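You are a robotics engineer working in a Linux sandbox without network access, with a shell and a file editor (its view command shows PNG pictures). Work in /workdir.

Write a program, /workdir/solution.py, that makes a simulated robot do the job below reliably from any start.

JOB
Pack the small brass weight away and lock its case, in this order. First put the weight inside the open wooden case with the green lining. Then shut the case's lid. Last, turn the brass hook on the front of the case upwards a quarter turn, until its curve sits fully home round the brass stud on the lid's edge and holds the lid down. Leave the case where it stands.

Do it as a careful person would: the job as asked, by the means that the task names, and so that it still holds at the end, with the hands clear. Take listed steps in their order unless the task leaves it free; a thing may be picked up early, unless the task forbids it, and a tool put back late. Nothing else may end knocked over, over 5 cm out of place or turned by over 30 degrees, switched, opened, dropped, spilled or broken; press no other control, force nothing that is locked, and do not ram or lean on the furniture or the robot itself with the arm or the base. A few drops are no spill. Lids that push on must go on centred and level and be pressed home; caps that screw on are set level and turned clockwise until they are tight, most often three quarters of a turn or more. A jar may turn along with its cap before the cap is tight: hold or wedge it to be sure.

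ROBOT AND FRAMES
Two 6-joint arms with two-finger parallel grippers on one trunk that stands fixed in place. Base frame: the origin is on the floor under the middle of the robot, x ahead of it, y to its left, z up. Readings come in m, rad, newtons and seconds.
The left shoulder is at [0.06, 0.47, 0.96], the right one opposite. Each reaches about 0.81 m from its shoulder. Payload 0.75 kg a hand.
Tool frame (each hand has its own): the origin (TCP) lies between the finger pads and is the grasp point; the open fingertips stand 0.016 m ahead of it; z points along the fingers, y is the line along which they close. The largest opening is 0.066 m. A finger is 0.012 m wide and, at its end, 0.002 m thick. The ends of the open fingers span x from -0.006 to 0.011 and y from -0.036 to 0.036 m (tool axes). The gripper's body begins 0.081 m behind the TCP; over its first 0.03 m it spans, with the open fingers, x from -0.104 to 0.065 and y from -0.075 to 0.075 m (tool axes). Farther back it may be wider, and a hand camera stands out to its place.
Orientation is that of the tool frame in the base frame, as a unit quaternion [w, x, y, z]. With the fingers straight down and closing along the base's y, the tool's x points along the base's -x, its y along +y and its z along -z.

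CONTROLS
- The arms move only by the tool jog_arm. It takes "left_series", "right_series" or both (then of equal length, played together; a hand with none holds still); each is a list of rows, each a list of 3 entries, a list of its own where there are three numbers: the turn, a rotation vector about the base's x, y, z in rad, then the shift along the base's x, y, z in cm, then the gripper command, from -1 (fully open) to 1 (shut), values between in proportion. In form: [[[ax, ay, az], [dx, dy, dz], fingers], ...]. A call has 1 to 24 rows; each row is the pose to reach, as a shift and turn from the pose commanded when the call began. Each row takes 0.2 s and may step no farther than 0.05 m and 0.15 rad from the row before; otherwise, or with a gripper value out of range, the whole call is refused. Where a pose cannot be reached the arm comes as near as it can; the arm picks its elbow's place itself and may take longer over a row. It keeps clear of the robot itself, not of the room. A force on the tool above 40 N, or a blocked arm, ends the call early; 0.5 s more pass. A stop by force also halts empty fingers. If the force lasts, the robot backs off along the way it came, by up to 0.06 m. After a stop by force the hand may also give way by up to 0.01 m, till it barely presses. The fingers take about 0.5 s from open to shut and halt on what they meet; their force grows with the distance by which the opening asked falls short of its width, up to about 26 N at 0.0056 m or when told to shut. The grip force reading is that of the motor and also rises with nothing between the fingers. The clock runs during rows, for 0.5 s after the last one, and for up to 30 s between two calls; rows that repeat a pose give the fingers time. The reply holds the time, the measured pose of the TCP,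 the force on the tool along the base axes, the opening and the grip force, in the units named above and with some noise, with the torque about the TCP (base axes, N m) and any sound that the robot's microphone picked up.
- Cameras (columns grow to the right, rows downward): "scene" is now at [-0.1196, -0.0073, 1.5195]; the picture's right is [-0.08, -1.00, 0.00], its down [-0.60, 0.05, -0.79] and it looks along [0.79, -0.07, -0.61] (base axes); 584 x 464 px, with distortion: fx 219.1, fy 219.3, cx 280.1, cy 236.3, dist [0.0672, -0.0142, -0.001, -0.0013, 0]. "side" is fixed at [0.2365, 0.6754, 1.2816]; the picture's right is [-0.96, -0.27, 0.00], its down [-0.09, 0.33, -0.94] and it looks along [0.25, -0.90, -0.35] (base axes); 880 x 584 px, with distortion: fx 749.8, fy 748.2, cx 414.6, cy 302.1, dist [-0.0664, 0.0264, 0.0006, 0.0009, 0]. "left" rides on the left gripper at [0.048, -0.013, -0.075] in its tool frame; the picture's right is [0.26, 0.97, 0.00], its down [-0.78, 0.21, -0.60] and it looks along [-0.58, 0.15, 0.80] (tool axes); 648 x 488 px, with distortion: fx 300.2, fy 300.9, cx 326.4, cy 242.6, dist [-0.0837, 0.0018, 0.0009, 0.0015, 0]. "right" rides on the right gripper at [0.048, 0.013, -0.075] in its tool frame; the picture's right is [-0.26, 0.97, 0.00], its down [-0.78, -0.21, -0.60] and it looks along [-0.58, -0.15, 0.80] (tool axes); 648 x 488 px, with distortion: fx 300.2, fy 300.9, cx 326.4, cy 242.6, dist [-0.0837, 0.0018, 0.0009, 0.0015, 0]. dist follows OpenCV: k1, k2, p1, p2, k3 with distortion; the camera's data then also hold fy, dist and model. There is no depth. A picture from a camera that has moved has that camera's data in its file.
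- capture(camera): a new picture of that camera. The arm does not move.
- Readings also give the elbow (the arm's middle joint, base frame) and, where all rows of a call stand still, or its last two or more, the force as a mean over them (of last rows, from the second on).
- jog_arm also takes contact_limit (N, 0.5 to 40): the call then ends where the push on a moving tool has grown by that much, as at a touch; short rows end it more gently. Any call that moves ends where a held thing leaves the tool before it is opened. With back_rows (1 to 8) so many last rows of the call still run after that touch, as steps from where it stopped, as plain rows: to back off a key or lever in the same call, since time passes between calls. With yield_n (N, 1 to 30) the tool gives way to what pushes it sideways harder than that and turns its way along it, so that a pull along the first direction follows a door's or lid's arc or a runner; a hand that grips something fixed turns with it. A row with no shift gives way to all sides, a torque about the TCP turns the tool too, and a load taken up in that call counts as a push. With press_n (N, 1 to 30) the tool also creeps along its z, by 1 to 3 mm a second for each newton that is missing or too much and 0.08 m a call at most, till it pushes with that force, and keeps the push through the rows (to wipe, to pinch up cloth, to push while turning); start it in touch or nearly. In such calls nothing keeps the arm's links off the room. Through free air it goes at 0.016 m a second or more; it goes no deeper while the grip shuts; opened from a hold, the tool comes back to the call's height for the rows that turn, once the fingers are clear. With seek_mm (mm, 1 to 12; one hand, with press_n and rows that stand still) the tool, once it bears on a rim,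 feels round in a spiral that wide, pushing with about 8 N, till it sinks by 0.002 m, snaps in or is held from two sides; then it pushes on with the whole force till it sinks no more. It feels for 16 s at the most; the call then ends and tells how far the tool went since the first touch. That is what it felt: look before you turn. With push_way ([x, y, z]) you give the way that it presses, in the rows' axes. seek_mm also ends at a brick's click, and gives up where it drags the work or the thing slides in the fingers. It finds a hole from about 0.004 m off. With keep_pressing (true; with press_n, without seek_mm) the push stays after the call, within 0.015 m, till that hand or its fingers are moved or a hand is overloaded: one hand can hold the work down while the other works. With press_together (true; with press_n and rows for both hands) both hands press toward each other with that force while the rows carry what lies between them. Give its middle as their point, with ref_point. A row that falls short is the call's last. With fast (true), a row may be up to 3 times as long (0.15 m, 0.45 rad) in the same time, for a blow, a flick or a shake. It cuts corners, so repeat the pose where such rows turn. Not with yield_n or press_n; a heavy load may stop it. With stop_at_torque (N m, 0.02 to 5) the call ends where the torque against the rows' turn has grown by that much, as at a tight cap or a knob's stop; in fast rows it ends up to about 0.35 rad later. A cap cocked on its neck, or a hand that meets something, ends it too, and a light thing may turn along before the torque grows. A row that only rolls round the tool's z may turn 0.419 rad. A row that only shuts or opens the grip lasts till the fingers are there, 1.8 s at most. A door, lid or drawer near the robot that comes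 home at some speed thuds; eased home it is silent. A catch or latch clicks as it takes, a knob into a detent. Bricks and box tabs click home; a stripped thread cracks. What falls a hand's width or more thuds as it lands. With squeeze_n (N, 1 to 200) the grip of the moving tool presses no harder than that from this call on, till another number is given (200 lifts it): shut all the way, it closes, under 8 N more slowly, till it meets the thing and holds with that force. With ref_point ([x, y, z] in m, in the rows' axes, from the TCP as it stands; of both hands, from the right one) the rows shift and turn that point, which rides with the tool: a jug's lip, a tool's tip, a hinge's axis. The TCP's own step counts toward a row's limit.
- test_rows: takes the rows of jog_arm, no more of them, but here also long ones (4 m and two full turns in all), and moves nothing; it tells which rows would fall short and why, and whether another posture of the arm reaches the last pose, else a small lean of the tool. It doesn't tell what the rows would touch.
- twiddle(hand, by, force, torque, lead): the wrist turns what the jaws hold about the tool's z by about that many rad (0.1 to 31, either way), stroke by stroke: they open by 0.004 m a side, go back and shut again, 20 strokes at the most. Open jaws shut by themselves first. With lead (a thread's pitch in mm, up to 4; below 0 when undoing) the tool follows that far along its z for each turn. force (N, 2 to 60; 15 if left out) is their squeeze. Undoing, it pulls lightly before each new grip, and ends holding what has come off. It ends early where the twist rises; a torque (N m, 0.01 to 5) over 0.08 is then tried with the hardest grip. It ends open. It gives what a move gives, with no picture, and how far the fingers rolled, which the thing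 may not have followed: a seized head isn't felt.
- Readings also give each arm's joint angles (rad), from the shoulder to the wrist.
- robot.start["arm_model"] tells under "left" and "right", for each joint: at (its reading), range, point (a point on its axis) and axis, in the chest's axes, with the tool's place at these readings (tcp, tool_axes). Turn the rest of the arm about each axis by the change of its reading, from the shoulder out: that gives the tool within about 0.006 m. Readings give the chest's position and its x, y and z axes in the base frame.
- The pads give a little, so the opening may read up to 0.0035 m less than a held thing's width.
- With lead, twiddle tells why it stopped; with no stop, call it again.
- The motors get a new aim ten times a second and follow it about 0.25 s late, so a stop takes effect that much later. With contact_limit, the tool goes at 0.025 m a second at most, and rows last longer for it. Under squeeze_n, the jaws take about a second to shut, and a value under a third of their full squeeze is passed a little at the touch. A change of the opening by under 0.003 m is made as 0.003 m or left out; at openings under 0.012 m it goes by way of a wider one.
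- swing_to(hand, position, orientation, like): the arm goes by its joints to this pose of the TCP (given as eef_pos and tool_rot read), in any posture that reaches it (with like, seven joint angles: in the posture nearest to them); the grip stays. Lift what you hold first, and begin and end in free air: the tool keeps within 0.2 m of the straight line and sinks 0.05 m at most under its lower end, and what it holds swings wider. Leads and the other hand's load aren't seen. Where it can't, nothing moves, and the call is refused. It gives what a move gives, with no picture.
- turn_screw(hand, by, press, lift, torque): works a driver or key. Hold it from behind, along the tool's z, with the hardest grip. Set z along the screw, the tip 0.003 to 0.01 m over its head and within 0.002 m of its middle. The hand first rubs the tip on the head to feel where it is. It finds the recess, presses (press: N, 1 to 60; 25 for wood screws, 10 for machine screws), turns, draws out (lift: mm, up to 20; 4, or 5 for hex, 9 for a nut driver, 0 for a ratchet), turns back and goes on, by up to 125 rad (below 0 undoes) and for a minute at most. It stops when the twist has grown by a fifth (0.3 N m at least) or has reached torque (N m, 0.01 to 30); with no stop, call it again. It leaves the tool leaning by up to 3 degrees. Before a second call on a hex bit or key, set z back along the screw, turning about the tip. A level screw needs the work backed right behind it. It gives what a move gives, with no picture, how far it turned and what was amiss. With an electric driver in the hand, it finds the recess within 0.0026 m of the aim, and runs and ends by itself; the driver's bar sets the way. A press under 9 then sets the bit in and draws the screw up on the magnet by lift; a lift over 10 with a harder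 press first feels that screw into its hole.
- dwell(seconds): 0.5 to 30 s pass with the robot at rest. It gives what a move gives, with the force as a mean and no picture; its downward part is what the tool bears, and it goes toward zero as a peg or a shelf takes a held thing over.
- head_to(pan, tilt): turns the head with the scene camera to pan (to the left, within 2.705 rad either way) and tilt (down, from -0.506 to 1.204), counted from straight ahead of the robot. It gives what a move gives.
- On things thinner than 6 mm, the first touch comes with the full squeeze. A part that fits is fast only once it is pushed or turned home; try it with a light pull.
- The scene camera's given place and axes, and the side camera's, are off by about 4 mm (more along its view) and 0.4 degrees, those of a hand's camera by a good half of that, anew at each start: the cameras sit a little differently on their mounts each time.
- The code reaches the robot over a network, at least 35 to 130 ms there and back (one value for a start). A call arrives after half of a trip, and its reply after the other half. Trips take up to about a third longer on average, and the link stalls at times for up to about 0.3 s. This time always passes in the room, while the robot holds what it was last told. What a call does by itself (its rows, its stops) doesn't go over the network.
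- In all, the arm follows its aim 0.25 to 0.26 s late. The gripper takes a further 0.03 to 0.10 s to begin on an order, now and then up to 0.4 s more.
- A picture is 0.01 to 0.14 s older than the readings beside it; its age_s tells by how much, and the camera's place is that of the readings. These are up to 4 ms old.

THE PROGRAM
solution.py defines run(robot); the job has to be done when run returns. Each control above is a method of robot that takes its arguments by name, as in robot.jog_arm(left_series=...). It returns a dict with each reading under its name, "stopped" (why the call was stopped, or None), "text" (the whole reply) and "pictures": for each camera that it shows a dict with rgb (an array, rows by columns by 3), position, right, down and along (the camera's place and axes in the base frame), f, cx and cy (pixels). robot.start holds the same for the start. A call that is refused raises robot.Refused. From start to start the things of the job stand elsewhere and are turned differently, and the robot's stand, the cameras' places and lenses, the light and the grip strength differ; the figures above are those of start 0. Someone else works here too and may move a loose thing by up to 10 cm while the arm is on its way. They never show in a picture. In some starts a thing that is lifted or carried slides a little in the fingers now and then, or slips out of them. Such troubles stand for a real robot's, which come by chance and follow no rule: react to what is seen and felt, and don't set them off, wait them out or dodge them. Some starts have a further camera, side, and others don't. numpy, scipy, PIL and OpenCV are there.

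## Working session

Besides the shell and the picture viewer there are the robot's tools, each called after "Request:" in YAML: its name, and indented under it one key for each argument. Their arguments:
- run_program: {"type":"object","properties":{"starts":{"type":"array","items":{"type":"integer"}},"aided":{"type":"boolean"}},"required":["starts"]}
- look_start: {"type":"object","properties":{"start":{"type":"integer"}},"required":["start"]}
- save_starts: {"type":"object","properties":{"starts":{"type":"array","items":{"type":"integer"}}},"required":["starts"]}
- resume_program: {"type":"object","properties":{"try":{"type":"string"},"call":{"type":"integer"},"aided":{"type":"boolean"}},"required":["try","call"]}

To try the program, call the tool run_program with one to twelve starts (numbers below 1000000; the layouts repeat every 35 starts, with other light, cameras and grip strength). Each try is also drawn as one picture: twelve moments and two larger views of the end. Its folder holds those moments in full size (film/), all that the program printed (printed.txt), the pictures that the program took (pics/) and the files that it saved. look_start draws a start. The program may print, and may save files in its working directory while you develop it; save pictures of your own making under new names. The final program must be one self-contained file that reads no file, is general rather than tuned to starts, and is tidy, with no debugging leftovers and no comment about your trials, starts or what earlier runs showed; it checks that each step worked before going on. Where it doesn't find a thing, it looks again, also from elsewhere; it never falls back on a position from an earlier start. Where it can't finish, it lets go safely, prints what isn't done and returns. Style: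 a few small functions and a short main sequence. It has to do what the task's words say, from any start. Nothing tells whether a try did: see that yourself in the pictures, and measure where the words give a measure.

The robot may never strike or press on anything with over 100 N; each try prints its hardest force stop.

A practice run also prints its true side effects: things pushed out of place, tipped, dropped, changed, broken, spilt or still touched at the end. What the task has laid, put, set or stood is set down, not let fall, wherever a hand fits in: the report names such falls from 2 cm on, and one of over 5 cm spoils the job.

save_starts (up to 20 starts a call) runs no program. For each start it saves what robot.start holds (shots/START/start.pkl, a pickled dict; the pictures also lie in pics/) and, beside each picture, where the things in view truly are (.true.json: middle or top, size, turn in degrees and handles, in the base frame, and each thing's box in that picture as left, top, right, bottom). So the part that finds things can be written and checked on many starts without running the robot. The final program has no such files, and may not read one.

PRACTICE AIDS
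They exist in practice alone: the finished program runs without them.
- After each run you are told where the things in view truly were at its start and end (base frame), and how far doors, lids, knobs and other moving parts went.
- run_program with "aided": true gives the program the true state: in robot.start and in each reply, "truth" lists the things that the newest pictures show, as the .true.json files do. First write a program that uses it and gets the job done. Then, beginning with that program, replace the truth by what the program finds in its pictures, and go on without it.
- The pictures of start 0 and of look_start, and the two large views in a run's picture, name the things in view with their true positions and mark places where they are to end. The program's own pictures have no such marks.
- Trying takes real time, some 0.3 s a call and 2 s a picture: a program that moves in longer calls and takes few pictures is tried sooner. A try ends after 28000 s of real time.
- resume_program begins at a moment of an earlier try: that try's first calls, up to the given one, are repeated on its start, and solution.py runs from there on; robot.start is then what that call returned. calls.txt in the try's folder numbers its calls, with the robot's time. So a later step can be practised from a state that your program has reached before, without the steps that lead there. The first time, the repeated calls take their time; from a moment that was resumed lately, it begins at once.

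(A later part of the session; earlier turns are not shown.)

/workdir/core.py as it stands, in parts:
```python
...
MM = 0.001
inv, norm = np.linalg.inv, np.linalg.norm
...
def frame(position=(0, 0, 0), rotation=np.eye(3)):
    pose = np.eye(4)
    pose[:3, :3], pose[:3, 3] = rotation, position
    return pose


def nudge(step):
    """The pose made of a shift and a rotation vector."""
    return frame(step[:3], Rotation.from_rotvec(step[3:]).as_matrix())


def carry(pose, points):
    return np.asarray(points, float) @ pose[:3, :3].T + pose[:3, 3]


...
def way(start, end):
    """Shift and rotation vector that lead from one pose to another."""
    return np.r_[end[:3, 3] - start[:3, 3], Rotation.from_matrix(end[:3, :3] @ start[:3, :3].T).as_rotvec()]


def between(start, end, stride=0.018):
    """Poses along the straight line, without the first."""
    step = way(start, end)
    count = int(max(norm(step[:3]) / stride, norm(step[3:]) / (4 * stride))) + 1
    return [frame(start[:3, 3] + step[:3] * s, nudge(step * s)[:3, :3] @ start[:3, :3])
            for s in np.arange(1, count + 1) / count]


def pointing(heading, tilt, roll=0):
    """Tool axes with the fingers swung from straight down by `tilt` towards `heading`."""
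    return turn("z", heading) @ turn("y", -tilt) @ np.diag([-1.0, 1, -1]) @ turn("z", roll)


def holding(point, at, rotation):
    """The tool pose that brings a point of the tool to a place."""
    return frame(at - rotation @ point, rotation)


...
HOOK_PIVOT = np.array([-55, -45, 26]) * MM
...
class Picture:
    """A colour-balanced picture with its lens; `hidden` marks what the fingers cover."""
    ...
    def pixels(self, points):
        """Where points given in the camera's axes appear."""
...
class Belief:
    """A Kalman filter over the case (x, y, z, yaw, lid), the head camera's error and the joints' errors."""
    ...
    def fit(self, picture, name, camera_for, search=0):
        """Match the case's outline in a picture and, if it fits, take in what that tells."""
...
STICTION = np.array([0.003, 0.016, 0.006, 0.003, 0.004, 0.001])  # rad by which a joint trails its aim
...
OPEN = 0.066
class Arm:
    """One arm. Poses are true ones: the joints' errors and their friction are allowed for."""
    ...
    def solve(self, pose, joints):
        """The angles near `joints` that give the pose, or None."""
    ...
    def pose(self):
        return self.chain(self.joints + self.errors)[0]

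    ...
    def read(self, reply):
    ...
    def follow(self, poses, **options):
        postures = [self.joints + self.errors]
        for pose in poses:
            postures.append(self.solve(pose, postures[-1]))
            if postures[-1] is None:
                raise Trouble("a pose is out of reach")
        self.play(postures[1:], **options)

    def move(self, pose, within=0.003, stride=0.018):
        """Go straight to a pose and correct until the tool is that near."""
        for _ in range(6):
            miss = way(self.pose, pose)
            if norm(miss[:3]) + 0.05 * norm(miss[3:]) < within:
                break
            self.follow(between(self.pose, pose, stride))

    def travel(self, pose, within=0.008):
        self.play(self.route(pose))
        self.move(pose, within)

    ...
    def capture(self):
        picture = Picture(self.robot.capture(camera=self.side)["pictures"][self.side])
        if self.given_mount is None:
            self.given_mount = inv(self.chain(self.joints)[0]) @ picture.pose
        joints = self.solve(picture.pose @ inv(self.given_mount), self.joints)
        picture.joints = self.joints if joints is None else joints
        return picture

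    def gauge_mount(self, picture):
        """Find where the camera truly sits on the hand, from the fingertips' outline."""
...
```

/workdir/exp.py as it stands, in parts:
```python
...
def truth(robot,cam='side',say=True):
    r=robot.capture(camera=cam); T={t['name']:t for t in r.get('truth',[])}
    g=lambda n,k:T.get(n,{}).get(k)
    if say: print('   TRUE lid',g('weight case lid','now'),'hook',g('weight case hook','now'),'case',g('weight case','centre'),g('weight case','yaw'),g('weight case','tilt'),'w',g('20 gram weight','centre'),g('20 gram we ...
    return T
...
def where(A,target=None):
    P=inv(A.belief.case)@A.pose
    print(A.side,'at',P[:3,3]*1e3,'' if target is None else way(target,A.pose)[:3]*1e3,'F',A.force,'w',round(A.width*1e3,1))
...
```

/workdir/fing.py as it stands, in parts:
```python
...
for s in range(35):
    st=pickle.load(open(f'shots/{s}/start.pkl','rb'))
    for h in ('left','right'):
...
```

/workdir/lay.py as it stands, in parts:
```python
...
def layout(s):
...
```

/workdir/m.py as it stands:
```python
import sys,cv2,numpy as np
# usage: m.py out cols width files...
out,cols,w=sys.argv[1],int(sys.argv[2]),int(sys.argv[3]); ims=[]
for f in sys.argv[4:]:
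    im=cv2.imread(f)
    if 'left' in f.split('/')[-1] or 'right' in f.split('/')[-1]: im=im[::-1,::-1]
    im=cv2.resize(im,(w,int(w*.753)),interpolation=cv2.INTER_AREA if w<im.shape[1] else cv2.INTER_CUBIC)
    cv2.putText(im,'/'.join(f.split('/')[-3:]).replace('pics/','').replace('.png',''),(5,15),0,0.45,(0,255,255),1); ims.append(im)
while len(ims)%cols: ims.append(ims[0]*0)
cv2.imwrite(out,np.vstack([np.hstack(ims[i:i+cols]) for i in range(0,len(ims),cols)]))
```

View /workdir/v/a.png

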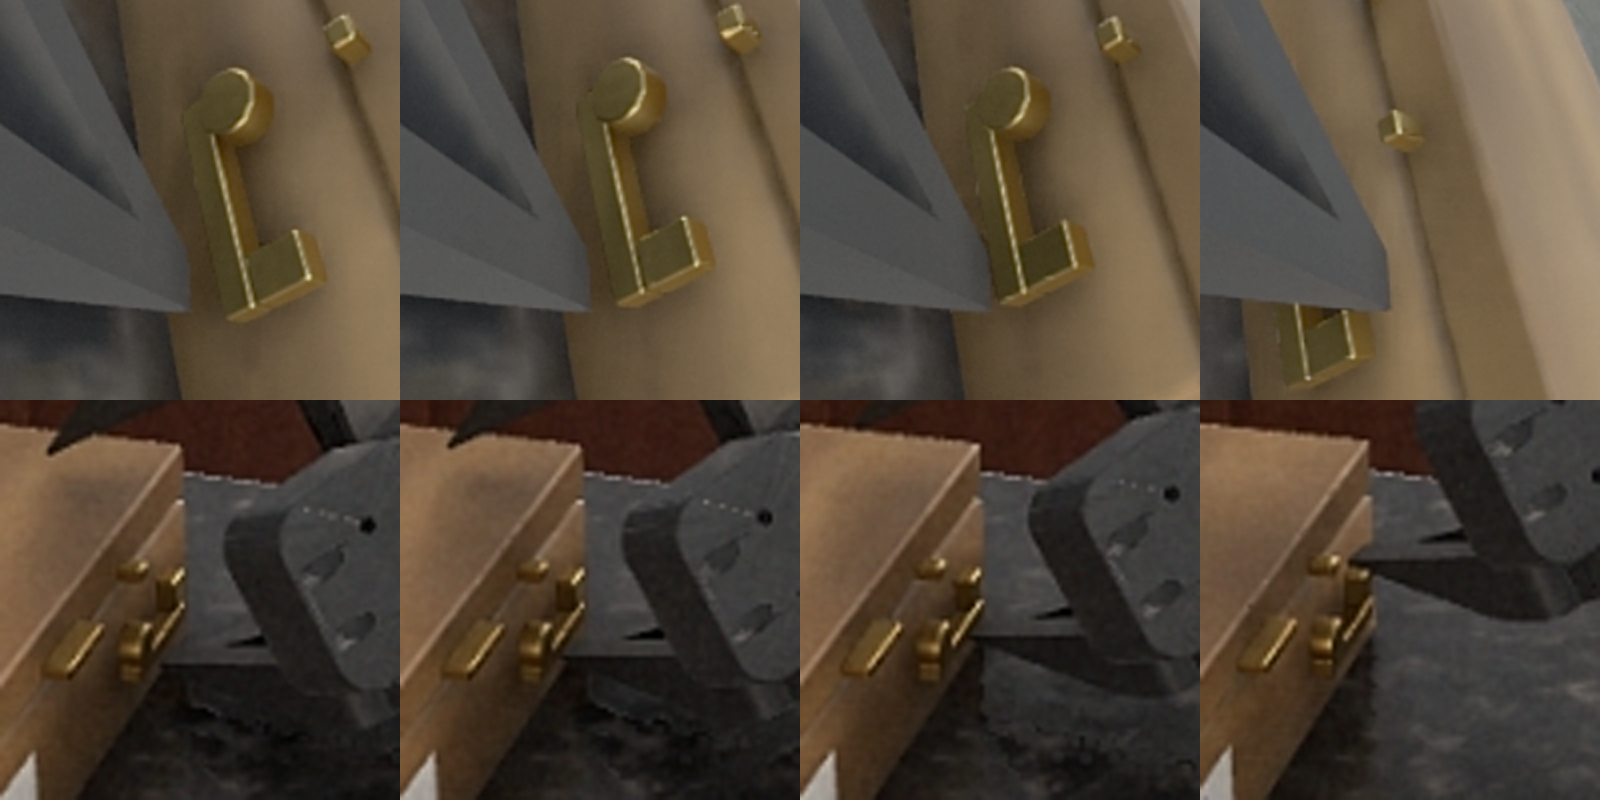

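```bash
cd /workdir; cat >> exp.py <<'EOF'
def restore(robot,run,call):
    "belief and arms as they were after that call"
    st,log,notes=pickle.load(open(f'/workdir/runs/{run}/log.pkl','rb'))
    class F: start=st
    B=Belief([.5,0,.85]); A={h:Arm(F,h,B) for h in ('left','right')}
    class Fake:
        start=st
    first={'left':True,'right':True}
    for i,(name,k,r) in enumerate(log[:call]):
        if name=='jog_arm':
            side=list(k)[0].split('_')[0]; A[side].read(r); A[side].opening=(1-list(k.values())[0][-1][2])*OPEN/2
            n=[n for n in notes if n[0]=='send' and n[1]==i+1][0]; A[side].slack=np.clip(n[4][-1]-n[5],-STICTION,STICTION); state=n[6]
        elif name=='capture' and k['camera'] in A:
            a=A[k['camera']]; a.robot=Fake; Fake.capture=lambda camera,r=r:r; p=a.capture(); a.gauge_mount(p); B.state[4]=state[4]; a.look(80*first[a.side],p); first[a.side]=False
        elif name=='capture' and k['camera']=='scene':
            p=Picture(r['pictures']['scene']); B.fit(p,'scene',lambda e:p.pose@nudge(e),200)
    for a in A.values(): a.robot=robot
    return B,A['left'],A['right']
EOF
cat > solution.py <<'EOF'
import sys; sys.path.insert(0,'/workdir')
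from exp import *
@logged
def run(robot):
    B,L,R=restore(robot,'009_start0',50); C=B.case
    RH=pointing(0,62,-90)
    def hook(x,u,v): return C@holding(np.array([0,.033,.016]),HOOK_PIVOT+np.array([-x,-u,v])*MM,RH)
    def look(): p=R.look(); print('look',p.matched,round(B.debug['share'],2),B.state[:5]*1e3,R.mount_error[:3]*1e3)
    R.move(hook(10,27,-16),.001); look(); C=B.case
    for x in (3,1,-1,-3):
        T=hook(x,27,-16); R.move(T,.001); print('x',x); where(R,T); truth(robot)
    look(); C=B.case
    for th in (0,8,16,24,32):
        t=np.radians(th); r=27
        T=hook(0,r*np.cos(t)+10*np.sin(t),r*np.sin(t)-10*np.cos(t)); R.follow(between(R.pose,T,.003)); where(R,T); truth(robot); R.capture()
EOF
```

```text
(no output)
```

Request:
resume_program:
  try: "runs/009_start0"
  call: 50
  aided: true

```text
start 0: the program ran to its end; ended at 96 s after 45 calls; force stops 0; side effects: none; picture: runs/010_start0/film.png
truly, at the start (base frame, m): 20 gram weight middle [0.466, 0.151, 0.86], turned 46.0 degrees; weight case middle [0.55, 0.05, 0.872], turned -90.0 degrees; weight case lid middle [0.622, 0.05, 0.947], turned to 100.0 degrees (shut 0.0, open 100.0); weight case hook middle [0.491, -0.008, 0.873], turned to 90.0 degrees (shut 0.0, open 90.0); travelling microscope screw drum middle [0.554, 0.368, 1.12], turned to 0.0 degrees (shut 0.0, open 3600.0)
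truly, at the end (base frame, m): 20 gram weight middle [0.466, 0.151, 0.86], turned 46.0 degrees; weight case middle [0.562, 0.051, 0.872], turned -88.0 degrees; weight case lid middle [0.562, 0.051, 0.902], turned to -0.0 degrees (shut 0.0, open 100.0); weight case hook middle [0.506, -0.009, 0.873], turned to 89.8 degrees (shut 0.0, open 90.0); microscope bench third top drawer middle [0.539, 0.109, 0.678], slid to 0.0 (shut 0.0, open 0.37); travelling microscope screw drum middle [0.554, 0.368, 1.12], turned to 0.0 degrees (shut 0.0, open 3600.0); microscope bench third upper drawer middle [0.539, 0.109, 0.517], slid to 0.0 (shut 0.0, open 0.37)
truly, parts that move: weight case lid turns from 0 (shut) to 100 (open) degrees: 100 at the start, -0 to 100 on the way, -0 at the end; weight case hook turns from 0 (shut) to 90 (open) degrees: 90 at the start, 89.8 to 90 on the way, 89.8 at the end; travelling microscope screw drum turns from 0 (shut) to 3600 (open) degrees: 0 at the start, 0 to 0 on the way, 0 at the end; microscope bench third top drawer slides from 0 (shut) to 370 (open) mm: 0 at the start, 0 to 0 on the way, 0 at the end; microscope bench third upper drawer slides from 0 (shut) to 370 (open) mm: 0 at the start, 0 to 0 on the way, 0 at the end
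look True 0.91 [548.5  47.8 847.3   0.1  17. ] [ 0.1 -1.   0.4]
x 3
right at [-56.9 -72.7  41. ] [-0.2 -0.7 -5.6] F [ 9.  20.2 -6. ] w 66.0
   TRUE lid -0.0 hook 90.0 case [0.551, 0.051, 0.872] -90.0 0 w [0.466, 0.151, 0.86] 0
x 1
right at [-54.  -71.2  48.3] [0.7 0.8 1.6] F [ 1.3 -0.7  1.4] w 66.0
   TRUE lid -0.0 hook 90.0 case [0.551, 0.051, 0.872] -90.0 0 w [0.466, 0.151, 0.86] 0
x -1
right at [-51.9 -73.7  44.2] [ 0.7 -1.7 -2.5] F [ 5.1 11.7 -5.3] w 66.0
   TRUE lid -0.0 hook 90.0 case [0.552, 0.051, 0.872] -89.0 0 w [0.466, 0.151, 0.86] 0
x -3
right at [-50.7 -72.   47.2] [-0.1  0.   0.5] F [ 9.3 16.  -4.9] w 66.0
   TRUE lid -0.0 hook 90.0 case [0.552, 0.051, 0.872] -89.0 0 w [0.466, 0.151, 0.86] 0
look True 0.88 [548.5  47.7 847.5   0.2  17.7] [ 0.1 -1.   0.4]
right at [-52.9 -73.5  45.8] [ 0.7 -1.5 -6.9] F [11.9 19.2 -8.4] w 66.0
   TRUE lid -0.0 hook 90.0 case [0.552, 0.051, 0.872] -89.0 0 w [0.466, 0.151, 0.86] 0
right at [-54.1 -74.2  50.5] [-0.5 -1.1 -6. ] F [ 11.9  19.2 -10.3] w 66.0
   TRUE lid -0.0 hook 90.0 case [0.552, 0.051, 0.872] -89.0 0 w [0.466, 0.151, 0.86] 0
right at [-55.2 -74.5  55.5] [-1.6 -0.8 -5. ] F [  6.2  13.5 -11.2] w 66.0
   TRUE lid -0.0 hook 89.8 case [0.554, 0.05, 0.874] -89.0 2 w [0.466, 0.151, 0.86] 0
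right at [-53.3 -72.1  64.6] [0.4 1.7 0.1] F [ -0.9   0.2 -11.2] w 66.0
   TRUE lid -0.0 hook 89.8 case [0.557, 0.053, 0.878] -89.0 6 w [0.466, 0.151, 0.86] 0
right at [-51.8 -71.6  79.6] [ 1.8  1.6 11.1] F [ 6.4 14.  -7.1] w 66.0
   TRUE lid -0.0 hook 89.8 case [0.562, 0.051, 0.872] -88.0 0 w [0.466, 0.151, 0.86] 0
```

```bash
cd /workdir
cat > solution.py <<'EOF'
import sys; sys.path.insert(0,'/workdir')
from exp import *
@logged
def run(robot):
    B,L,R=restore(robot,'009_start0',50); C=B.case
    RH=pointing(0,62,-90)
    def hook(x,u,v): return C@holding(np.array([0,.033,.016]),HOOK_PIVOT+np.array([-x,-u,v])*MM,RH)
    def look(A,s=0): p=A.look(s); print('look',p.matched,round(B.debug['share'],2),B.state[:5]*1e3)
    def hold(z): return C@holding(np.array([.01,0,.016]),np.array([-5,10,58+z])*MM,pointing(-65,40))
    L.travel(hold(60)@frame([0,0,-.05])); look(L,80); L.move(hold(25)); look(L); C=B.case
    for z in (0,-10,-20,-30):
        L.follow(between(L.pose,hold(z),.006)); where(L,hold(z))
    truth(robot)
    R.move(hook(10,27,-16),.002); look(R); C=B.case
    R.move(hook(-1,27,-16),.002)
    for th in (0,10,20,30,40,50,60,70,80,90,100):
        t=np.radians(th); r=27
        T=hook(-1,r*np.cos(t)+10*np.sin(t),r*np.sin(t)-10*np.cos(t)); R.follow(between(R.pose,T,.004)); where(R,T); truth(robot); R.capture()
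    where(L)
EOF
```

```text
(no output)
```

Request:
resume_program:
  try: "runs/009_start0"
  call: 50
  aided: true

```text
start 0: the program ran to its end; ended at 103 s after 54 calls; force stops 0; side effects: weight case lid is still touched; weight case hook is still touched; picture: runs/011_start0/film.png
truly, at the start (base frame, m): 20 gram weight middle [0.466, 0.151, 0.86], turned 46.0 degrees; weight case middle [0.55, 0.05, 0.872], turned -90.0 degrees; weight case lid middle [0.622, 0.05, 0.947], turned to 100.0 degrees (shut 0.0, open 100.0); weight case hook middle [0.491, -0.008, 0.873], turned to 90.0 degrees (shut 0.0, open 90.0); travelling microscope screw drum middle [0.554, 0.368, 1.12], turned to 0.0 degrees (shut 0.0, open 3600.0)
truly, at the end (base frame, m): 20 gram weight middle [0.466, 0.151, 0.86], turned 46.0 degrees; weight case middle [0.554, 0.052, 0.872], turned -90.0 degrees; weight case lid middle [0.554, 0.052, 0.902], turned to -0.0 degrees (shut 0.0, open 100.0); weight case hook middle [0.495, 0.004, 0.889], turned to -0.0 degrees (shut 0.0, open 90.0); microscope bench third top drawer middle [0.539, 0.109, 0.678], slid to 0.0 (shut 0.0, open 0.37); travelling microscope screw drum middle [0.554, 0.368, 1.12], turned to 0.0 degrees (shut 0.0, open 3600.0); travelling microscope middle [0.73, 0.42, 1.025], turned -180.0 degrees; travelling microscope cover middle [0.732, 0.393, 1.06], its own corners [[0.981, 0.545, 0.85], [0.512, 0.555, 0.85], [0.509, 0.258, 0.877], [0.967, 0.309, 0.915]], 23% lying open; microscope bench third upper drawer middle [0.539, 0.109, 0.517], slid to 0.0 (shut 0.0, open 0.37); travelling microscope carriage middle [0.775, 0.384, 1.14], slid to 0.0 (shut 0.0, open 0.05)
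truly, parts that move: weight case lid turns from 0 (shut) to 100 (open) degrees: 100 at the start, -0 to 100 on the way, -0 at the end; weight case hook turns from 0 (shut) to 90 (open) degrees: 90 at the start, -0 to 90 on the way, -0 at the end; travelling microscope screw drum turns from 0 (shut) to 3600 (open) degrees: 0 at the start, 0 to 0 on the way, 0 at the end; microscope bench third top drawer slides from 0 (shut) to 370 (open) mm: 0 at the start, 0 to 0 on the way, 0 at the end; microscope bench third upper drawer slides from 0 (shut) to 370 (open) mm: 0 at the start, 0 to 0 on the way, 0 at the end; travelling microscope carriage slides from 0 (shut) to 50 (open) mm: 0 at the start, 0 to 0 on the way, 0 at the end
look True 0.79 [541.   54.8 848.5  13.4  15.8]
look True 0.72 [540.5  55.5 848.2  14.2  15.9]
left at [-6.  10.4 72.8] [ 0.1 -2.  -3.9] F [ 19.8 -13.6  -0.2] w 66.0
left at [-5.8 10.4 72.2] [ 0.3 -2.   5.5] F [11.5 -7.1 10. ] w 66.0
left at [-5.6 10.1 72.3] [ 0.5 -2.3 15.6] F [ 8.1 -4.  17.2] w 66.0
left at [-4.3  9.6 72.4] [ 1.8 -2.7 25.7] F [ 1.1  0.1 28.4] w 66.0
   TRUE lid -0.0 hook 90.0 case [0.551, 0.051, 0.872] -90.0 0 w [0.466, 0.151, 0.86] 0
look True 0.91 [540.3  55.5 847.8  14.9  16.9]
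right at [-51.9 -72.8  46.9] [ 0.8 -0.8 -5.7] F [-1.4 -3.1 -8.3] w 66.0
   TRUE lid -0.0 hook 90.0 case [0.551, 0.051, 0.872] -90.0 0 w [0.466, 0.151, 0.86] 0
right at [-52.3 -73.1  49.7] [ 0.3  0.2 -7.8] F [ 12.   24.  -10.7] w 66.0
   TRUE lid -0.0 hook 89.9 case [0.551, 0.051, 0.872] -90.0 0 w [0.466, 0.151, 0.86] 0
right at [-53.1 -74.9  58.1] [-0.5 -1.1 -4.3] F [ 11.1  21.7 -13.4] w 66.0
   TRUE lid -0.0 hook 73.2 case [0.551, 0.051, 0.872] -89.0 0 w [0.466, 0.151, 0.86] 0
right at [-53.2 -74.7  65.1] [-0.6 -1.3 -2.4] F [ -2.1  -3.1 -14.3] w 66.0
   TRUE lid -0.0 hook 59.6 case [0.551, 0.051, 0.872] -89.0 0 w [0.466, 0.151, 0.86] 0
right at [-52.4 -71.3  76.2] [0.2 0.8 3.9] F [  1.1   2.6 -12.7] w 66.0
   TRUE lid -0.0 hook 35.9 case [0.552, 0.051, 0.872] -89.0 0 w [0.466, 0.151, 0.86] 0
right at [-52.3 -71.8  77.8] [ 0.3 -1.7  0.9] F [ -4.9 -10.7  -6.6] w 66.0
   TRUE lid -0.0 hook 34.5 case [0.552, 0.051, 0.872] -89.0 0 w [0.466, 0.151, 0.86] 0
right at [-52.7 -68.3  84.3] [-0.  -1.1  3.2] F [ -6.3 -10.6  -4.2] w 66.0
   TRUE lid -0.0 hook 22.6 case [0.552, 0.051, 0.872] -89.0 0 w [0.466, 0.151, 0.86] 0
right at [-52.8 -63.2  92.6] [-0.2  0.4  8. ] F [-12.7 -23.   -2. ] w 66.0
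   TRUE lid -0.0 hook 8.8 case [0.552, 0.051, 0.872] -89.0 0 w [0.466, 0.151, 0.86] 0
right at [-51.9 -59.5  96.6] [0.7 0.1 9.1] F [ -9.8 -15.4   2. ] w 66.0
   TRUE lid -0.0 hook 4.2 case [0.552, 0.05, 0.872] -89.0 0 w [0.466, 0.151, 0.86] 0
right at [-51.7 -56.1  97.1] [ 0.9 -1.1  7.5] F [-13.7 -22.2   5.3] w 66.0
   TRUE lid -0.0 hook -0.0 case [0.552, 0.051, 0.872] -89.0 0 w [0.466, 0.151, 0.86] 0
right at [-49.5 -48.5  97.7] [3.1 1.7 6.7] F [-11.4 -21.4   5.6] w 65.3
   TRUE lid -0.0 hook -0.0 case [0.554, 0.052, 0.872] -90.0 0 w [0.466, 0.151, 0.86] 0
left at [-4.3  9.6 72.5]  F [ 1.1  0.1 28.4] w 66.0
```

```bash
cd /workdir; ls runs/011_start0/pics/*.png | xargs -n1 basename | tr '\n' ' '; python3 m.py v/a.png 3 520 $(ls runs/011_start0/pics/*left.png | tail -2) $(ls runs/011_start0/pics/*side.png | tail -8 | head -1) $(ls runs/011_start0/pics/*right.png | tail -11 | sed -n '4p;8p;10p')
```

```text
061_right.png 066_left.png 071_left.png 077_side.png 084_right.png 088_side.png 089_right.png 091_side.png 092_right.png 095_side.png 096_right.png 098_side.png 099_right.png 101_side.png 102_right.png 104_side.png 105_right.png 108_side.png 109_right.png 111_side.png 112_right.png 114_side.png 115_right.png 117_side.png 118_right.png 121_side.png 122_right.png 
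```

View /workdir/v/a.png

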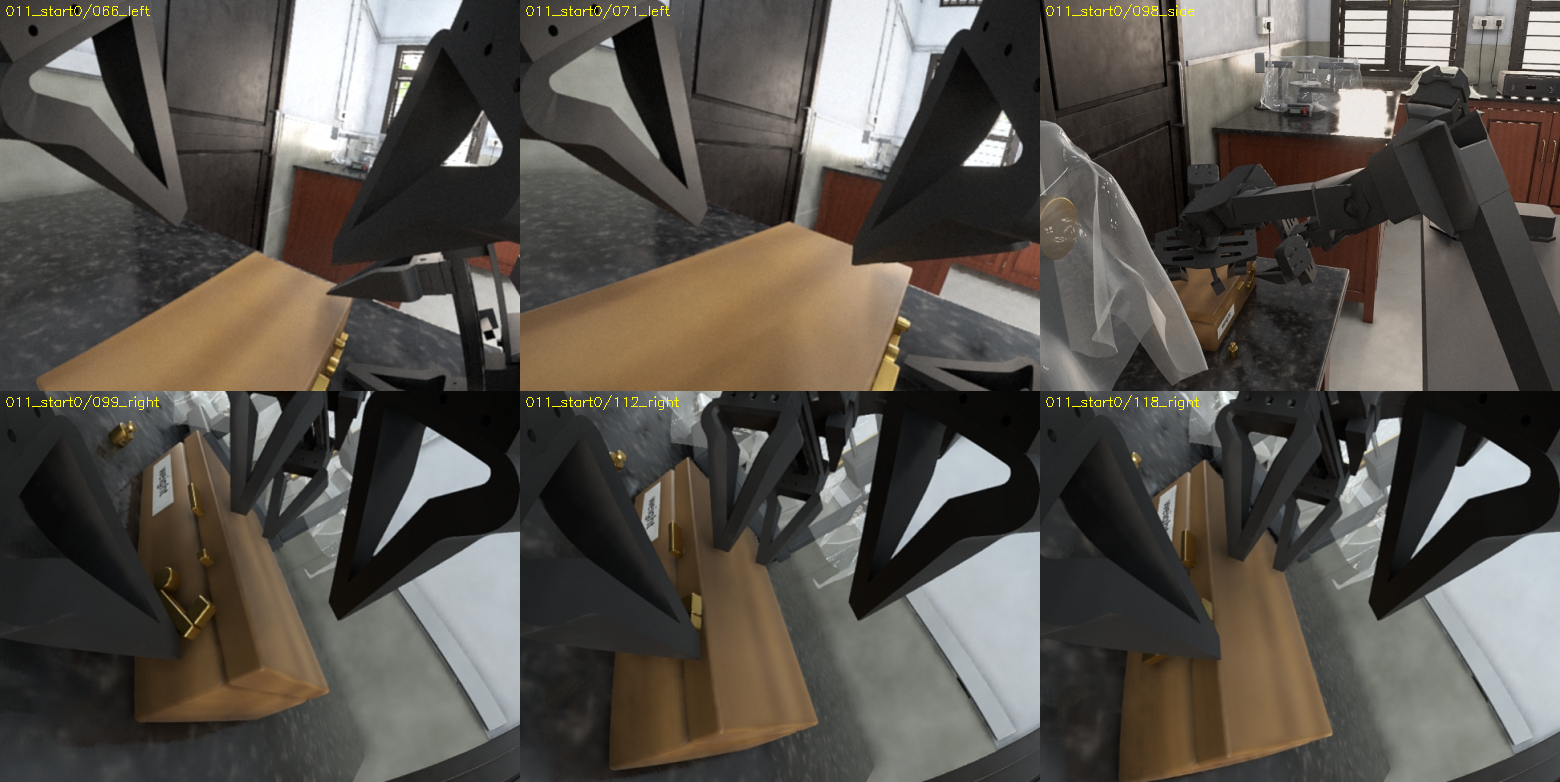

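```bash
cd /workdir
python3 -c "
import pickle
st,log,notes=pickle.load(open('runs/011_start0/log.pkl','rb'))
print([(i+1,l[2]['heard']) for i,l in enumerate(log) if 'heard' in l[2]])"
cat > t2.py <<'EOF'
from exp import *
from lay import layout
ims=[]
for s in range(35):
    st=pickle.load(open(f'shots/{s}/start.pkl','rb')); C,yaw,w,m=layout(s)
    for cam in ('left','right'):
        p=Picture(st['pictures'][cam]); px=p.pixels(carry(inv(p.pose),w+[0,0,.01]))
        if 20<px[0]<628 and 20<px[1]<468:
            x,y=np.round(px).astype(int); pad=cv2.copyMakeBorder(np.clip(p.rgb,0,255).astype(np.uint8),60,60,60,60,0)
            im=cv2.resize(pad[y:y+120,x:x+120][::-1,::-1,::-1],(180,180),interpolation=cv2.INTER_CUBIC); cv2.putText(im,f'{s}{cam[0]}',(2,12),0,.45,(0,255,255)); ims.append(im)
print(len(ims)); ims=ims[:48]
while len(ims)%8: ims.append(ims[0]*0)
cv2.imwrite('v/a.png',np.vstack([np.hstack(ims[i:i+8]) for i in range(0,len(ims),8)]))
EOF
python3 t2.py
```

```text
[]
65
```

View /workdir/v/a.png

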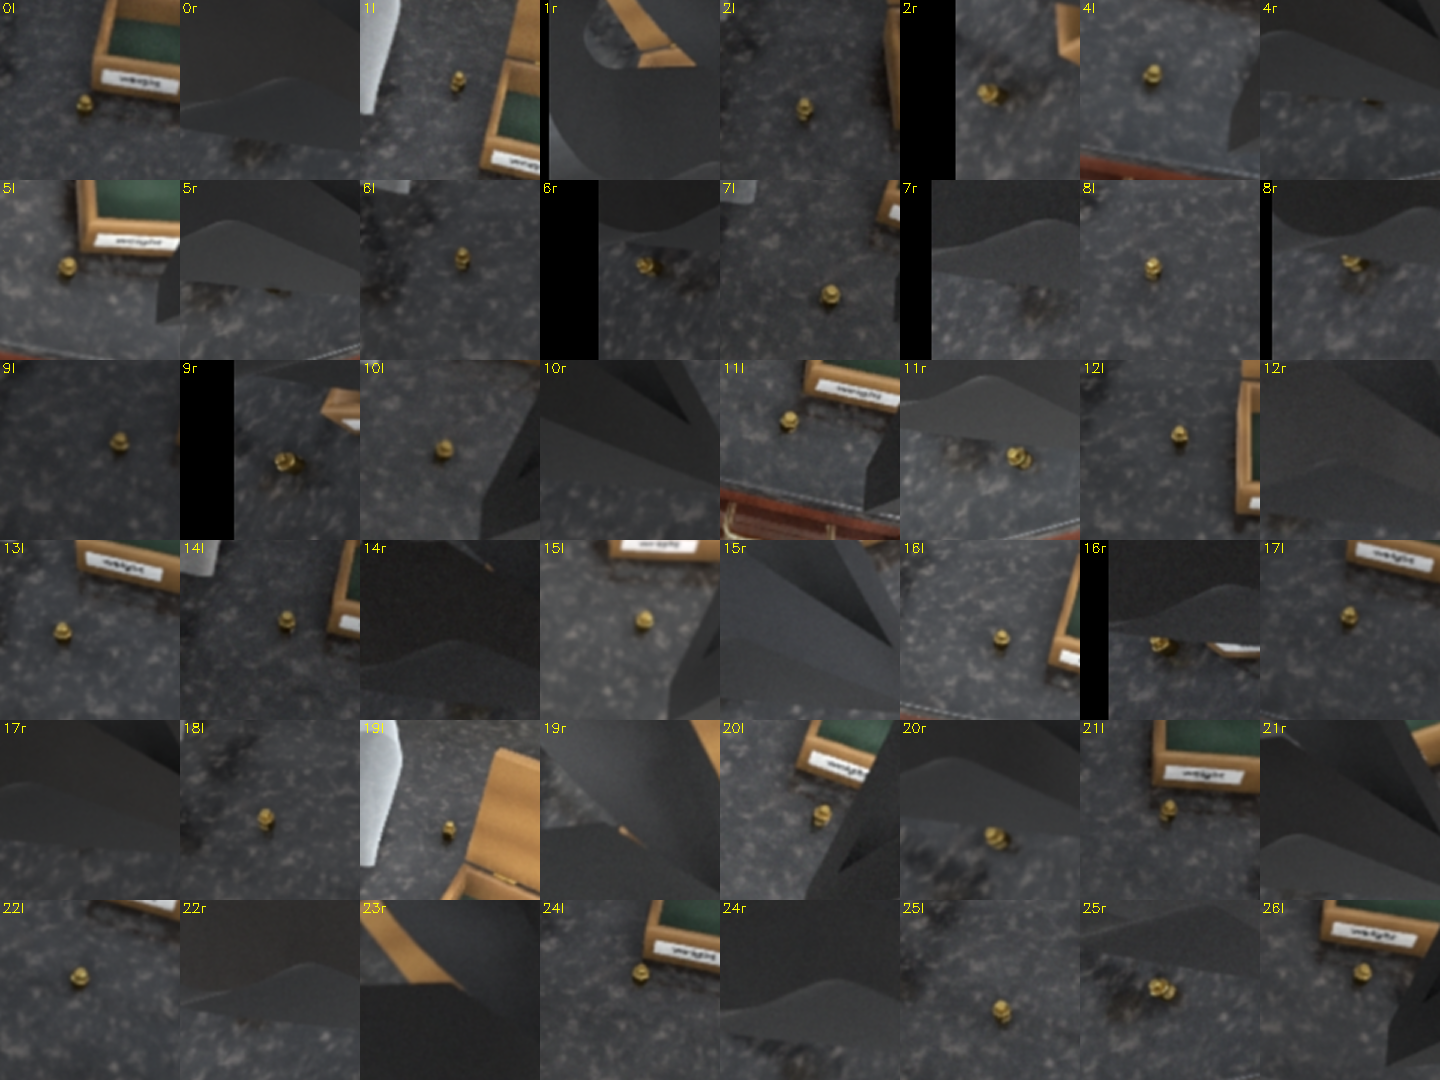

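```bash
cd /workdir; cat > t2.py <<'EOF'
from exp import *
from lay import layout
np.set_printoptions(precision=2)
for s in range(35):
    st=pickle.load(open(f'shots/{s}/start.pkl','rb')); C,yaw,w,m=layout(s)
    if s in (3,23): continue
    p=Picture(st['pictures']['left']); px=p.pixels(carry(inv(p.pose),w+[0,0,.01])); x,y=np.round(px).astype(int)
    r,g,b=np.moveaxis(p.rgb,-1,0); ch=(r-b)/(r+g+b+20); hue=(g-b)/np.maximum(r-b,1)
    n,lab,stt,cen=cv2.connectedComponentsWithStats((ch>.1).astype(np.uint8))
    k=1+np.argmin(norm(cen[1:]-px,axis=1)+1000*(stt[1:,4]<30)); wood=(lab==1+np.argmax(stt[1:,4]*(np.bincount(lab.ravel(),hue.ravel())[1:]/stt[1:,4]>.35)))&(hue>.3)
    wood=cv2.erode(wood.astype(np.uint8),np.ones((3,3)))>0
    gr=ch[max(y-30,0):y+30,max(x-30,0):x+30]
    print(s,stt[k,4],'brass ch',np.percentile(ch[lab==k],[25,75]),'hue',np.percentile(hue[lab==k],[10,50,90]),'wood ch',np.percentile(ch[wood],[10,90]),'hue',np.percentile(hue[wood],[10,50,90,99]),'gran',np.percentile(gr,[10,50,75]))
EOF
python3 t2.py
```

```text
0 148 brass ch [0.15 0.23] hue [0.61 0.69 0.74] wood ch [0.19 0.24] hue [0.5  0.52 0.54 0.63] gran [-0.03 -0.01  0.06]
1 109 brass ch [0.14 0.23] hue [0.63 0.67 0.72] wood ch [0.18 0.25] hue [0.5  0.53 0.56 0.63] gran [-0.02 -0.01 -0.01]
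2 146 brass ch [0.14 0.21] hue [0.66 0.7  0.72] wood ch [0.18 0.25] hue [0.5  0.52 0.55 0.63] gran [-0.02 -0.01 -0.01]
4 146 brass ch [0.15 0.21] hue [0.67 0.73 0.76] wood ch [0.19 0.24] hue [0.5  0.52 0.55 0.65] gran [-0.03 -0.02 -0.02]
5 172 brass ch [0.15 0.22] hue [0.62 0.67 0.7 ] wood ch [0.18 0.25] hue [0.51 0.53 0.56 0.63] gran [-0.02  0.    0.05]
6 135 brass ch [0.14 0.22] hue [0.61 0.67 0.72] wood ch [0.19 0.24] hue [0.5  0.52 0.54 0.64] gran [-0.02 -0.02 -0.01]
7 174 brass ch [0.15 0.23] hue [0.64 0.69 0.72] wood ch [0.19 0.25] hue [0.49 0.52 0.54 0.59] gran [-0.02 -0.01  0.  ]
8 141 brass ch [0.14 0.22] hue [0.66 0.69 0.73] wood ch [0.18 0.25] hue [0.51 0.53 0.55 0.65] gran [-0.02 -0.02 -0.01]
9 153 brass ch [0.15 0.21] hue [0.63 0.68 0.69] wood ch [0.18 0.24] hue [0.5  0.52 0.54 0.59] gran [-0.03 -0.02 -0.01]
10 155 brass ch [0.15 0.23] hue [0.64 0.67 0.7 ] wood ch [0.19 0.24] hue [0.5  0.52 0.54 0.63] gran [-0.02 -0.01 -0.  ]
11 152 brass ch [0.14 0.22] hue [0.64 0.7  0.73] wood ch [0.19 0.25] hue [0.51 0.53 0.56 0.65] gran [-0.02 -0.01 -0.  ]
12 136 brass ch [0.15 0.23] hue [0.64 0.69 0.72] wood ch [0.18 0.25] hue [0.5  0.52 0.54 0.66] gran [-0.02 -0.02 -0.01]
13 143 brass ch [0.15 0.23] hue [0.65 0.69 0.73] wood ch [0.18 0.24] hue [0.51 0.53 0.55 0.66] gran [-0.03 -0.02 -0.01]
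14 141 brass ch [0.15 0.23] hue [0.63 0.69 0.73] wood ch [0.19 0.25] hue [0.5  0.53 0.55 0.67] gran [-0.02 -0.01 -0.01]
15 142 brass ch [0.14 0.22] hue [0.68 0.7  0.74] wood ch [0.18 0.23] hue [0.5  0.52 0.55 0.64] gran [-0.01 -0.    0.  ]
16 117 brass ch [0.15 0.22] hue [0.64 0.7  0.72] wood ch [0.18 0.24] hue [0.51 0.53 0.55 0.61] gran [-0.02 -0.01 -0.01]
17 145 brass ch [0.15 0.23] hue [0.63 0.68 0.73] wood ch [0.19 0.25] hue [0.5  0.52 0.54 0.64] gran [-0.02 -0.02 -0.01]
18 138 brass ch [0.15 0.24] hue [0.65 0.67 0.7 ] wood ch [0.19 0.25] hue [0.51 0.52 0.54 0.62] gran [-0.02 -0.01 -0.01]
19 98 brass ch [0.14 0.24] hue [0.64 0.67 0.71] wood ch [0.19 0.25] hue [0.5  0.52 0.55 0.64] gran [-0.01 -0.    0.03]
20 164 brass ch [0.15 0.22] hue [0.63 0.66 0.7 ] wood ch [0.18 0.24] hue [0.5  0.52 0.54 0.59] gran [-0.01 -0.    0.02]
21 155 brass ch [0.15 0.23] hue [0.61 0.67 0.69] wood ch [0.19 0.25] hue [0.5  0.52 0.54 0.63] gran [-0.02 -0.    0.03]
22 145 brass ch [0.15 0.21] hue [0.66 0.72 0.76] wood ch [0.19 0.24] hue [0.51 0.53 0.55 0.63] gran [-0.03 -0.02 -0.02]
24 3412 brass ch [0.12 0.18] hue [0.17 0.24 0.52] wood ch [0.19 0.25] hue [0.5  0.52 0.54 0.67] gran [-0.02 -0.01  0.  ]
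25 163 brass ch [0.14 0.22] hue [0.66 0.69 0.73] wood ch [0.19 0.25] hue [0.5  0.52 0.54 0.62] gran [-0.02 -0.01 -0.01]
26 161 brass ch [0.15 0.22] hue [0.64 0.68 0.7 ] wood ch [0.19 0.25] hue [0.5  0.52 0.53 0.63] gran [-0.01 -0.    0.01]
27 164 brass ch [0.15 0.2 ] hue [0.65 0.7  0.74] wood ch [0.18 0.24] hue [0.51 0.53 0.55 0.66] gran [-0.01 -0.01 -0.  ]
28 135 brass ch [0.15 0.22] hue [0.65 0.68 0.72] wood ch [0.19 0.25] hue [0.5  0.52 0.54 0.58] gran [-0.02 -0.01 -0.01]
29 414 brass ch [0.12 0.16] hue [0.15 0.21 0.32] wood ch [0.19 0.25] hue [0.5  0.53 0.55 0.65] gran [-0.01 -0.    0.  ]
30 136 brass ch [0.15 0.21] hue [0.63 0.68 0.72] wood ch [0.18 0.25] hue [0.49 0.52 0.54 0.64] gran [-0.02 -0.01 -0.  ]
31 184 brass ch [0.16 0.22] hue [0.64 0.68 0.71] wood ch [0.19 0.25] hue [0.49 0.52 0.54 0.64] gran [-0.01 -0.    0.  ]
32 189 brass ch [0.15 0.21] hue [0.66 0.69 0.71] wood ch [0.19 0.25] hue [0.51 0.53 0.55 0.63] gran [-0.02  0.02  0.14]
33 146 brass ch [0.15 0.24] hue [0.64 0.68 0.71] wood ch [0.18 0.24] hue [0.51 0.52 0.54 0.63] gran [-0.02 -0.01  0.01]
34 160 brass ch [0.15 0.25] hue [0.62 0.68 0.71] wood ch [0.18 0.23] hue [0.51 0.53 0.55 0.65] gran [-0.02 -0.01  0.  ]
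```

```bash
cd /workdir; cat > t2.py <<'EOF'
from exp import *
import sys
st,log,notes=pickle.load(open('runs/009_start0/log.pkl','rb'))
log=log[:50]+pickle.load(open('runs/011_start0/log.pkl','rb'))[1]
class R: pass
r=R(); r.start=st; B=Belief([.5,0,.85]); A={h:Arm(r,h,B) for h in ('left','right')}
cmd={h:A[h].pose for h in A}
for i,(name,k,rep) in enumerate(log):
    if name!='jog_arm': continue
    side=list(k)[0].split('_')[0]; a=A[side]; row=k[side+'_series'][-1]; q0=a.joints; a.read(rep)
    T=cmd[side]; cmd[side]=frame(T[:3,3]+np.array(row[1])/100,Rotation.from_rotvec(row[0]).as_matrix()@T[:3,:3])
    qc=a.solve(cmd[side],a.joints)
    print(i+1,side[0],'moved',np.round((a.joints-q0)*1e3).astype(int),'lag',np.round((qc-a.joints)*1e3).astype(int),'mm',way(a.pose,cmd[side])[:3]*1e3,'Fz',a.force[2])
EOF
python3 t2.py | awk 'NR<=22 || NR>=36' | cut -c1-130
```

```text
1 l moved [-321 -482  558    5  -91 -666] lag [  9 -16  21 -10 -14   6] mm [-2.4  1.5 -2.1] Fz 7.4
2 r moved [-329 -535  636   14 -109 -675] lag [ 12 -17  19 -11 -16  10] mm [-2.4 -0.8 -1.4] Fz 8.3
4 r moved [ 343  895 -634 -352 -544  513] lag [  3  26 -48  -5  19   3] mm [3.  6.2 1.5] Fz -2.2
6 r moved [ -19   45   98 -304 -325  197] lag [ -2  26 -33  -8  22   4] mm [ 4.9  1.1 -3.5] Fz 7.1
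8 r moved [-108 -175  274  337 -197 -572] lag [  3 -23 -10 -23  -1  22] mm [ 2.7  2.5 18.1] Fz -1.4
10 r moved [ -335   -27  -120  1304   140 -1558] lag [  4   6  -1 -14 -23   9] mm [ 3.4  0.9 -3.7] Fz 5.3
11 r moved [-141  338 -183  628 -210 -772] lag [  9   1  -7  27 -26 -26] mm [2.6 3.1 3.5] Fz 3.7
12 r moved [  4  -1   2  21  -3 -25] lag [  9 -29   2  13 -25 -15] mm [ 0.   1.7 19. ] Fz -3.3
13 r moved [  72   71 -149 -117  -71  151] lag [  9  -4  -2  24 -27 -23] mm [1.1 2.9 5. ] Fz 3.1
14 r moved [ 1 -1  0  7 -2  4] lag [  9 -33   7  32 -25 -36] mm [-0.9  1.9 22.8] Fz -4.5
16 r moved [  -6 -112  110 -272  132 -271] lag [ 10 -48  15  28 -27 -34] mm [-2.5  2.1 28.6] Fz -4.4
18 r moved [  37  -89   80 -232   27 -216] lag [ 11 -52  36  46 -46 -52] mm [-3.5  1.7 24.6] Fz -3.4
20 r moved [  83  -29   96 -216  -83 -227] lag [  9 -17  26  46 -48 -45] mm [-0.5  2.8  6.6] Fz 1.3
22 r moved [  32    1   14 -116  -39  -18] lag [  8  -8  25  52 -53 -59] mm [-0.   3.6  2.4] Fz 2.9
23 r moved [  2   1   0   3 -10 -11] lag [  8   0  13  48 -52 -50] mm [2.  5.  2.1] Fz 2.6
24 r moved [ 1  6  0  0 -1  1] lag [  7   2   3  42 -43 -39] mm [2.9 5.5 4. ] Fz 1.3
25 r moved [  0   2 -12 -19   4  20] lag [  1   1   4  55 -44 -49] mm [4.9 3.8 4.6] Fz -2.5
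28 r moved [ -7   0   7  26  -3 -26] lag [ -2 -41  29  66 -49 -62] mm [ 3.2 -0.5 22.1] Fz -2.8
30 r moved [-14 -21  43  29  -6 -40] lag [ -1 -44  22  64 -41 -61] mm [ 3.1  0.4 25.9] Fz -4.1
32 r moved [-13 -17  17  26   7 -33] lag [  1 -42  25  57 -39 -52] mm [ 1.3  0.5 22.6] Fz -5.1
34 r moved [-27 -31  55  48   1 -57] lag [  1 -42  21  51 -36 -53] mm [ 1.8  0.1 22.4] Fz -4.9
36 r moved [  238   -96   -91 -1132   496  1523] lag [ 10   3  10 -33 -34  36] mm [ 2.1  4.5 -1.4] Fz -3.2
53 l moved [ -1  -2   0  16  -3 -16] lag [  8 -44  -1 -24 -24  18] mm [ 0.2 -0.5 27.9] Fz -4.5
55 l moved [   3   93    2   66 -129  -29] lag [ 13   4  -1 -25 -25  26] mm [ 0.8 -4.4 -1.3] Fz 5.2
56 l moved [ 2 18  3 -2  0  9] lag [ 14   7 -16 -29 -15  26] mm [ 1.3 -6.1  1.4] Fz -1.9
57 l moved [  4   9 -21  -5   9   3] lag [ 12   2 -10 -28 -15  22] mm [ 1.  -4.4  2. ] Fz -3.0
59 l moved [ -3  -7 117  55 -95 -61] lag [  6 -37   6 -22 -25  17] mm [ 2.5 -0.7 21.4] Fz -0.2
60 l moved [ -3  -4  16  28 -20 -21] lag [  5  -2  15 -29 -29   8] mm [ 1.3  1.8 -4. ] Fz 10.0
61 l moved [ -1  -6  19  30 -26 -27] lag [  6  21  15 -44 -27   5] mm [  0.4   3.5 -19.3] Fz 17.2
62 l moved [  1  -1   6   7 -17 -16] lag [  6  60  19 -56 -32  -1] mm [ -1.3   6.3 -45.3] Fz 28.4
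64 r moved [ -21  -87  207 -147 -169   95] lag [  2 -21 -15 -35  16  32] mm [ 4.2  3.7 23.4] Fz -7.6
65 r moved [-1 -5 -1 -2  0 -6] lag [  3 -21 -28 -37  23  35] mm [ 5.4  5.2 29.3] Fz -8.3
66 r moved [  2  -1  -8 -12  10   9] lag [  7 -22 -25 -28  19  30] mm [ 2.3  6.4 26.9] Fz -7.5
67 r moved [ 0  0 -2 10  1 -2] lag [  1 -23 -10 -29  11  28] mm [ 3.5  2.8 22.2] Fz -6.4
68 r moved [ -1  -1   0   6  -5 -15] lag [  0 -24  -4 -41  10  41] mm [ 3.9  2.1 21.9] Fz -7.6
70 r moved [-19   7 -22  -1 -15 -10] lag [ -1  19 -23 -43  14  38] mm [5.7 2.6 3.1] Fz 3.4
71 r moved [ -2  13 -10  -3   1   1] lag [  0  18 -20 -41  20  34] mm [5.1 1.  3.1] Fz 3.3
72 r moved [ -1   1  -5  13   9 -28] lag [  1 -24 -18 -38  18  42] mm [ 5.   3.1 27.1] Fz -8.3
75 r moved [-1 -9  2 11 -3  4] lag [  2 -39  -6 -44  14  38] mm [ 3.7  2.8 32.7] Fz -10.7
78 r moved [  1 -20  11  -1   4 -16] lag [  2 -43 -12 -43  19  35] mm [ 4.3  2.4 37.3] Fz -13.4
81 r moved [  1  -9 -12  21  10 -20] lag [  2 -45 -21 -48  12  38] mm [ 5.3  4.8 42.1] Fz -14.3
84 r moved [  1 -13 -10   1  -3 -21] lag [  4 -38 -23 -48  11  44] mm [ 3.8  5.9 39.4] Fz -12.7
87 r moved [ 1  1 -6  1 11  3] lag [  5 -11 -28 -34  14  32] mm [ 3.1  5.8 22.4] Fz -6.6
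90 r moved [  3  -1 -25  25  10 -35] lag [  5  -5 -29 -37  12  35] mm [ 3.2  6.2 19.3] Fz -4.2
93 r moved [  4   0 -28  16   7 -13] lag [  4   7 -24 -41  13  30] mm [ 3.3  4.5 11. ] Fz -2.0
96 r moved [  2   9 -31  15  12 -33] lag [  5  18 -19 -44   9  41] mm [2.2 4.7 2.8] Fz 2.0
99 r moved [  5  18 -34   9  21 -20] lag [  5  22 -15 -43  -2  52] mm [ 1.8  5.8 -2. ] Fz 5.3
102 r moved [  1  16 -28  -4 -13   6] lag [  8  25 -18 -27   3  39] mm [-0.8  6.2 -5.1] Fz 5.6
```

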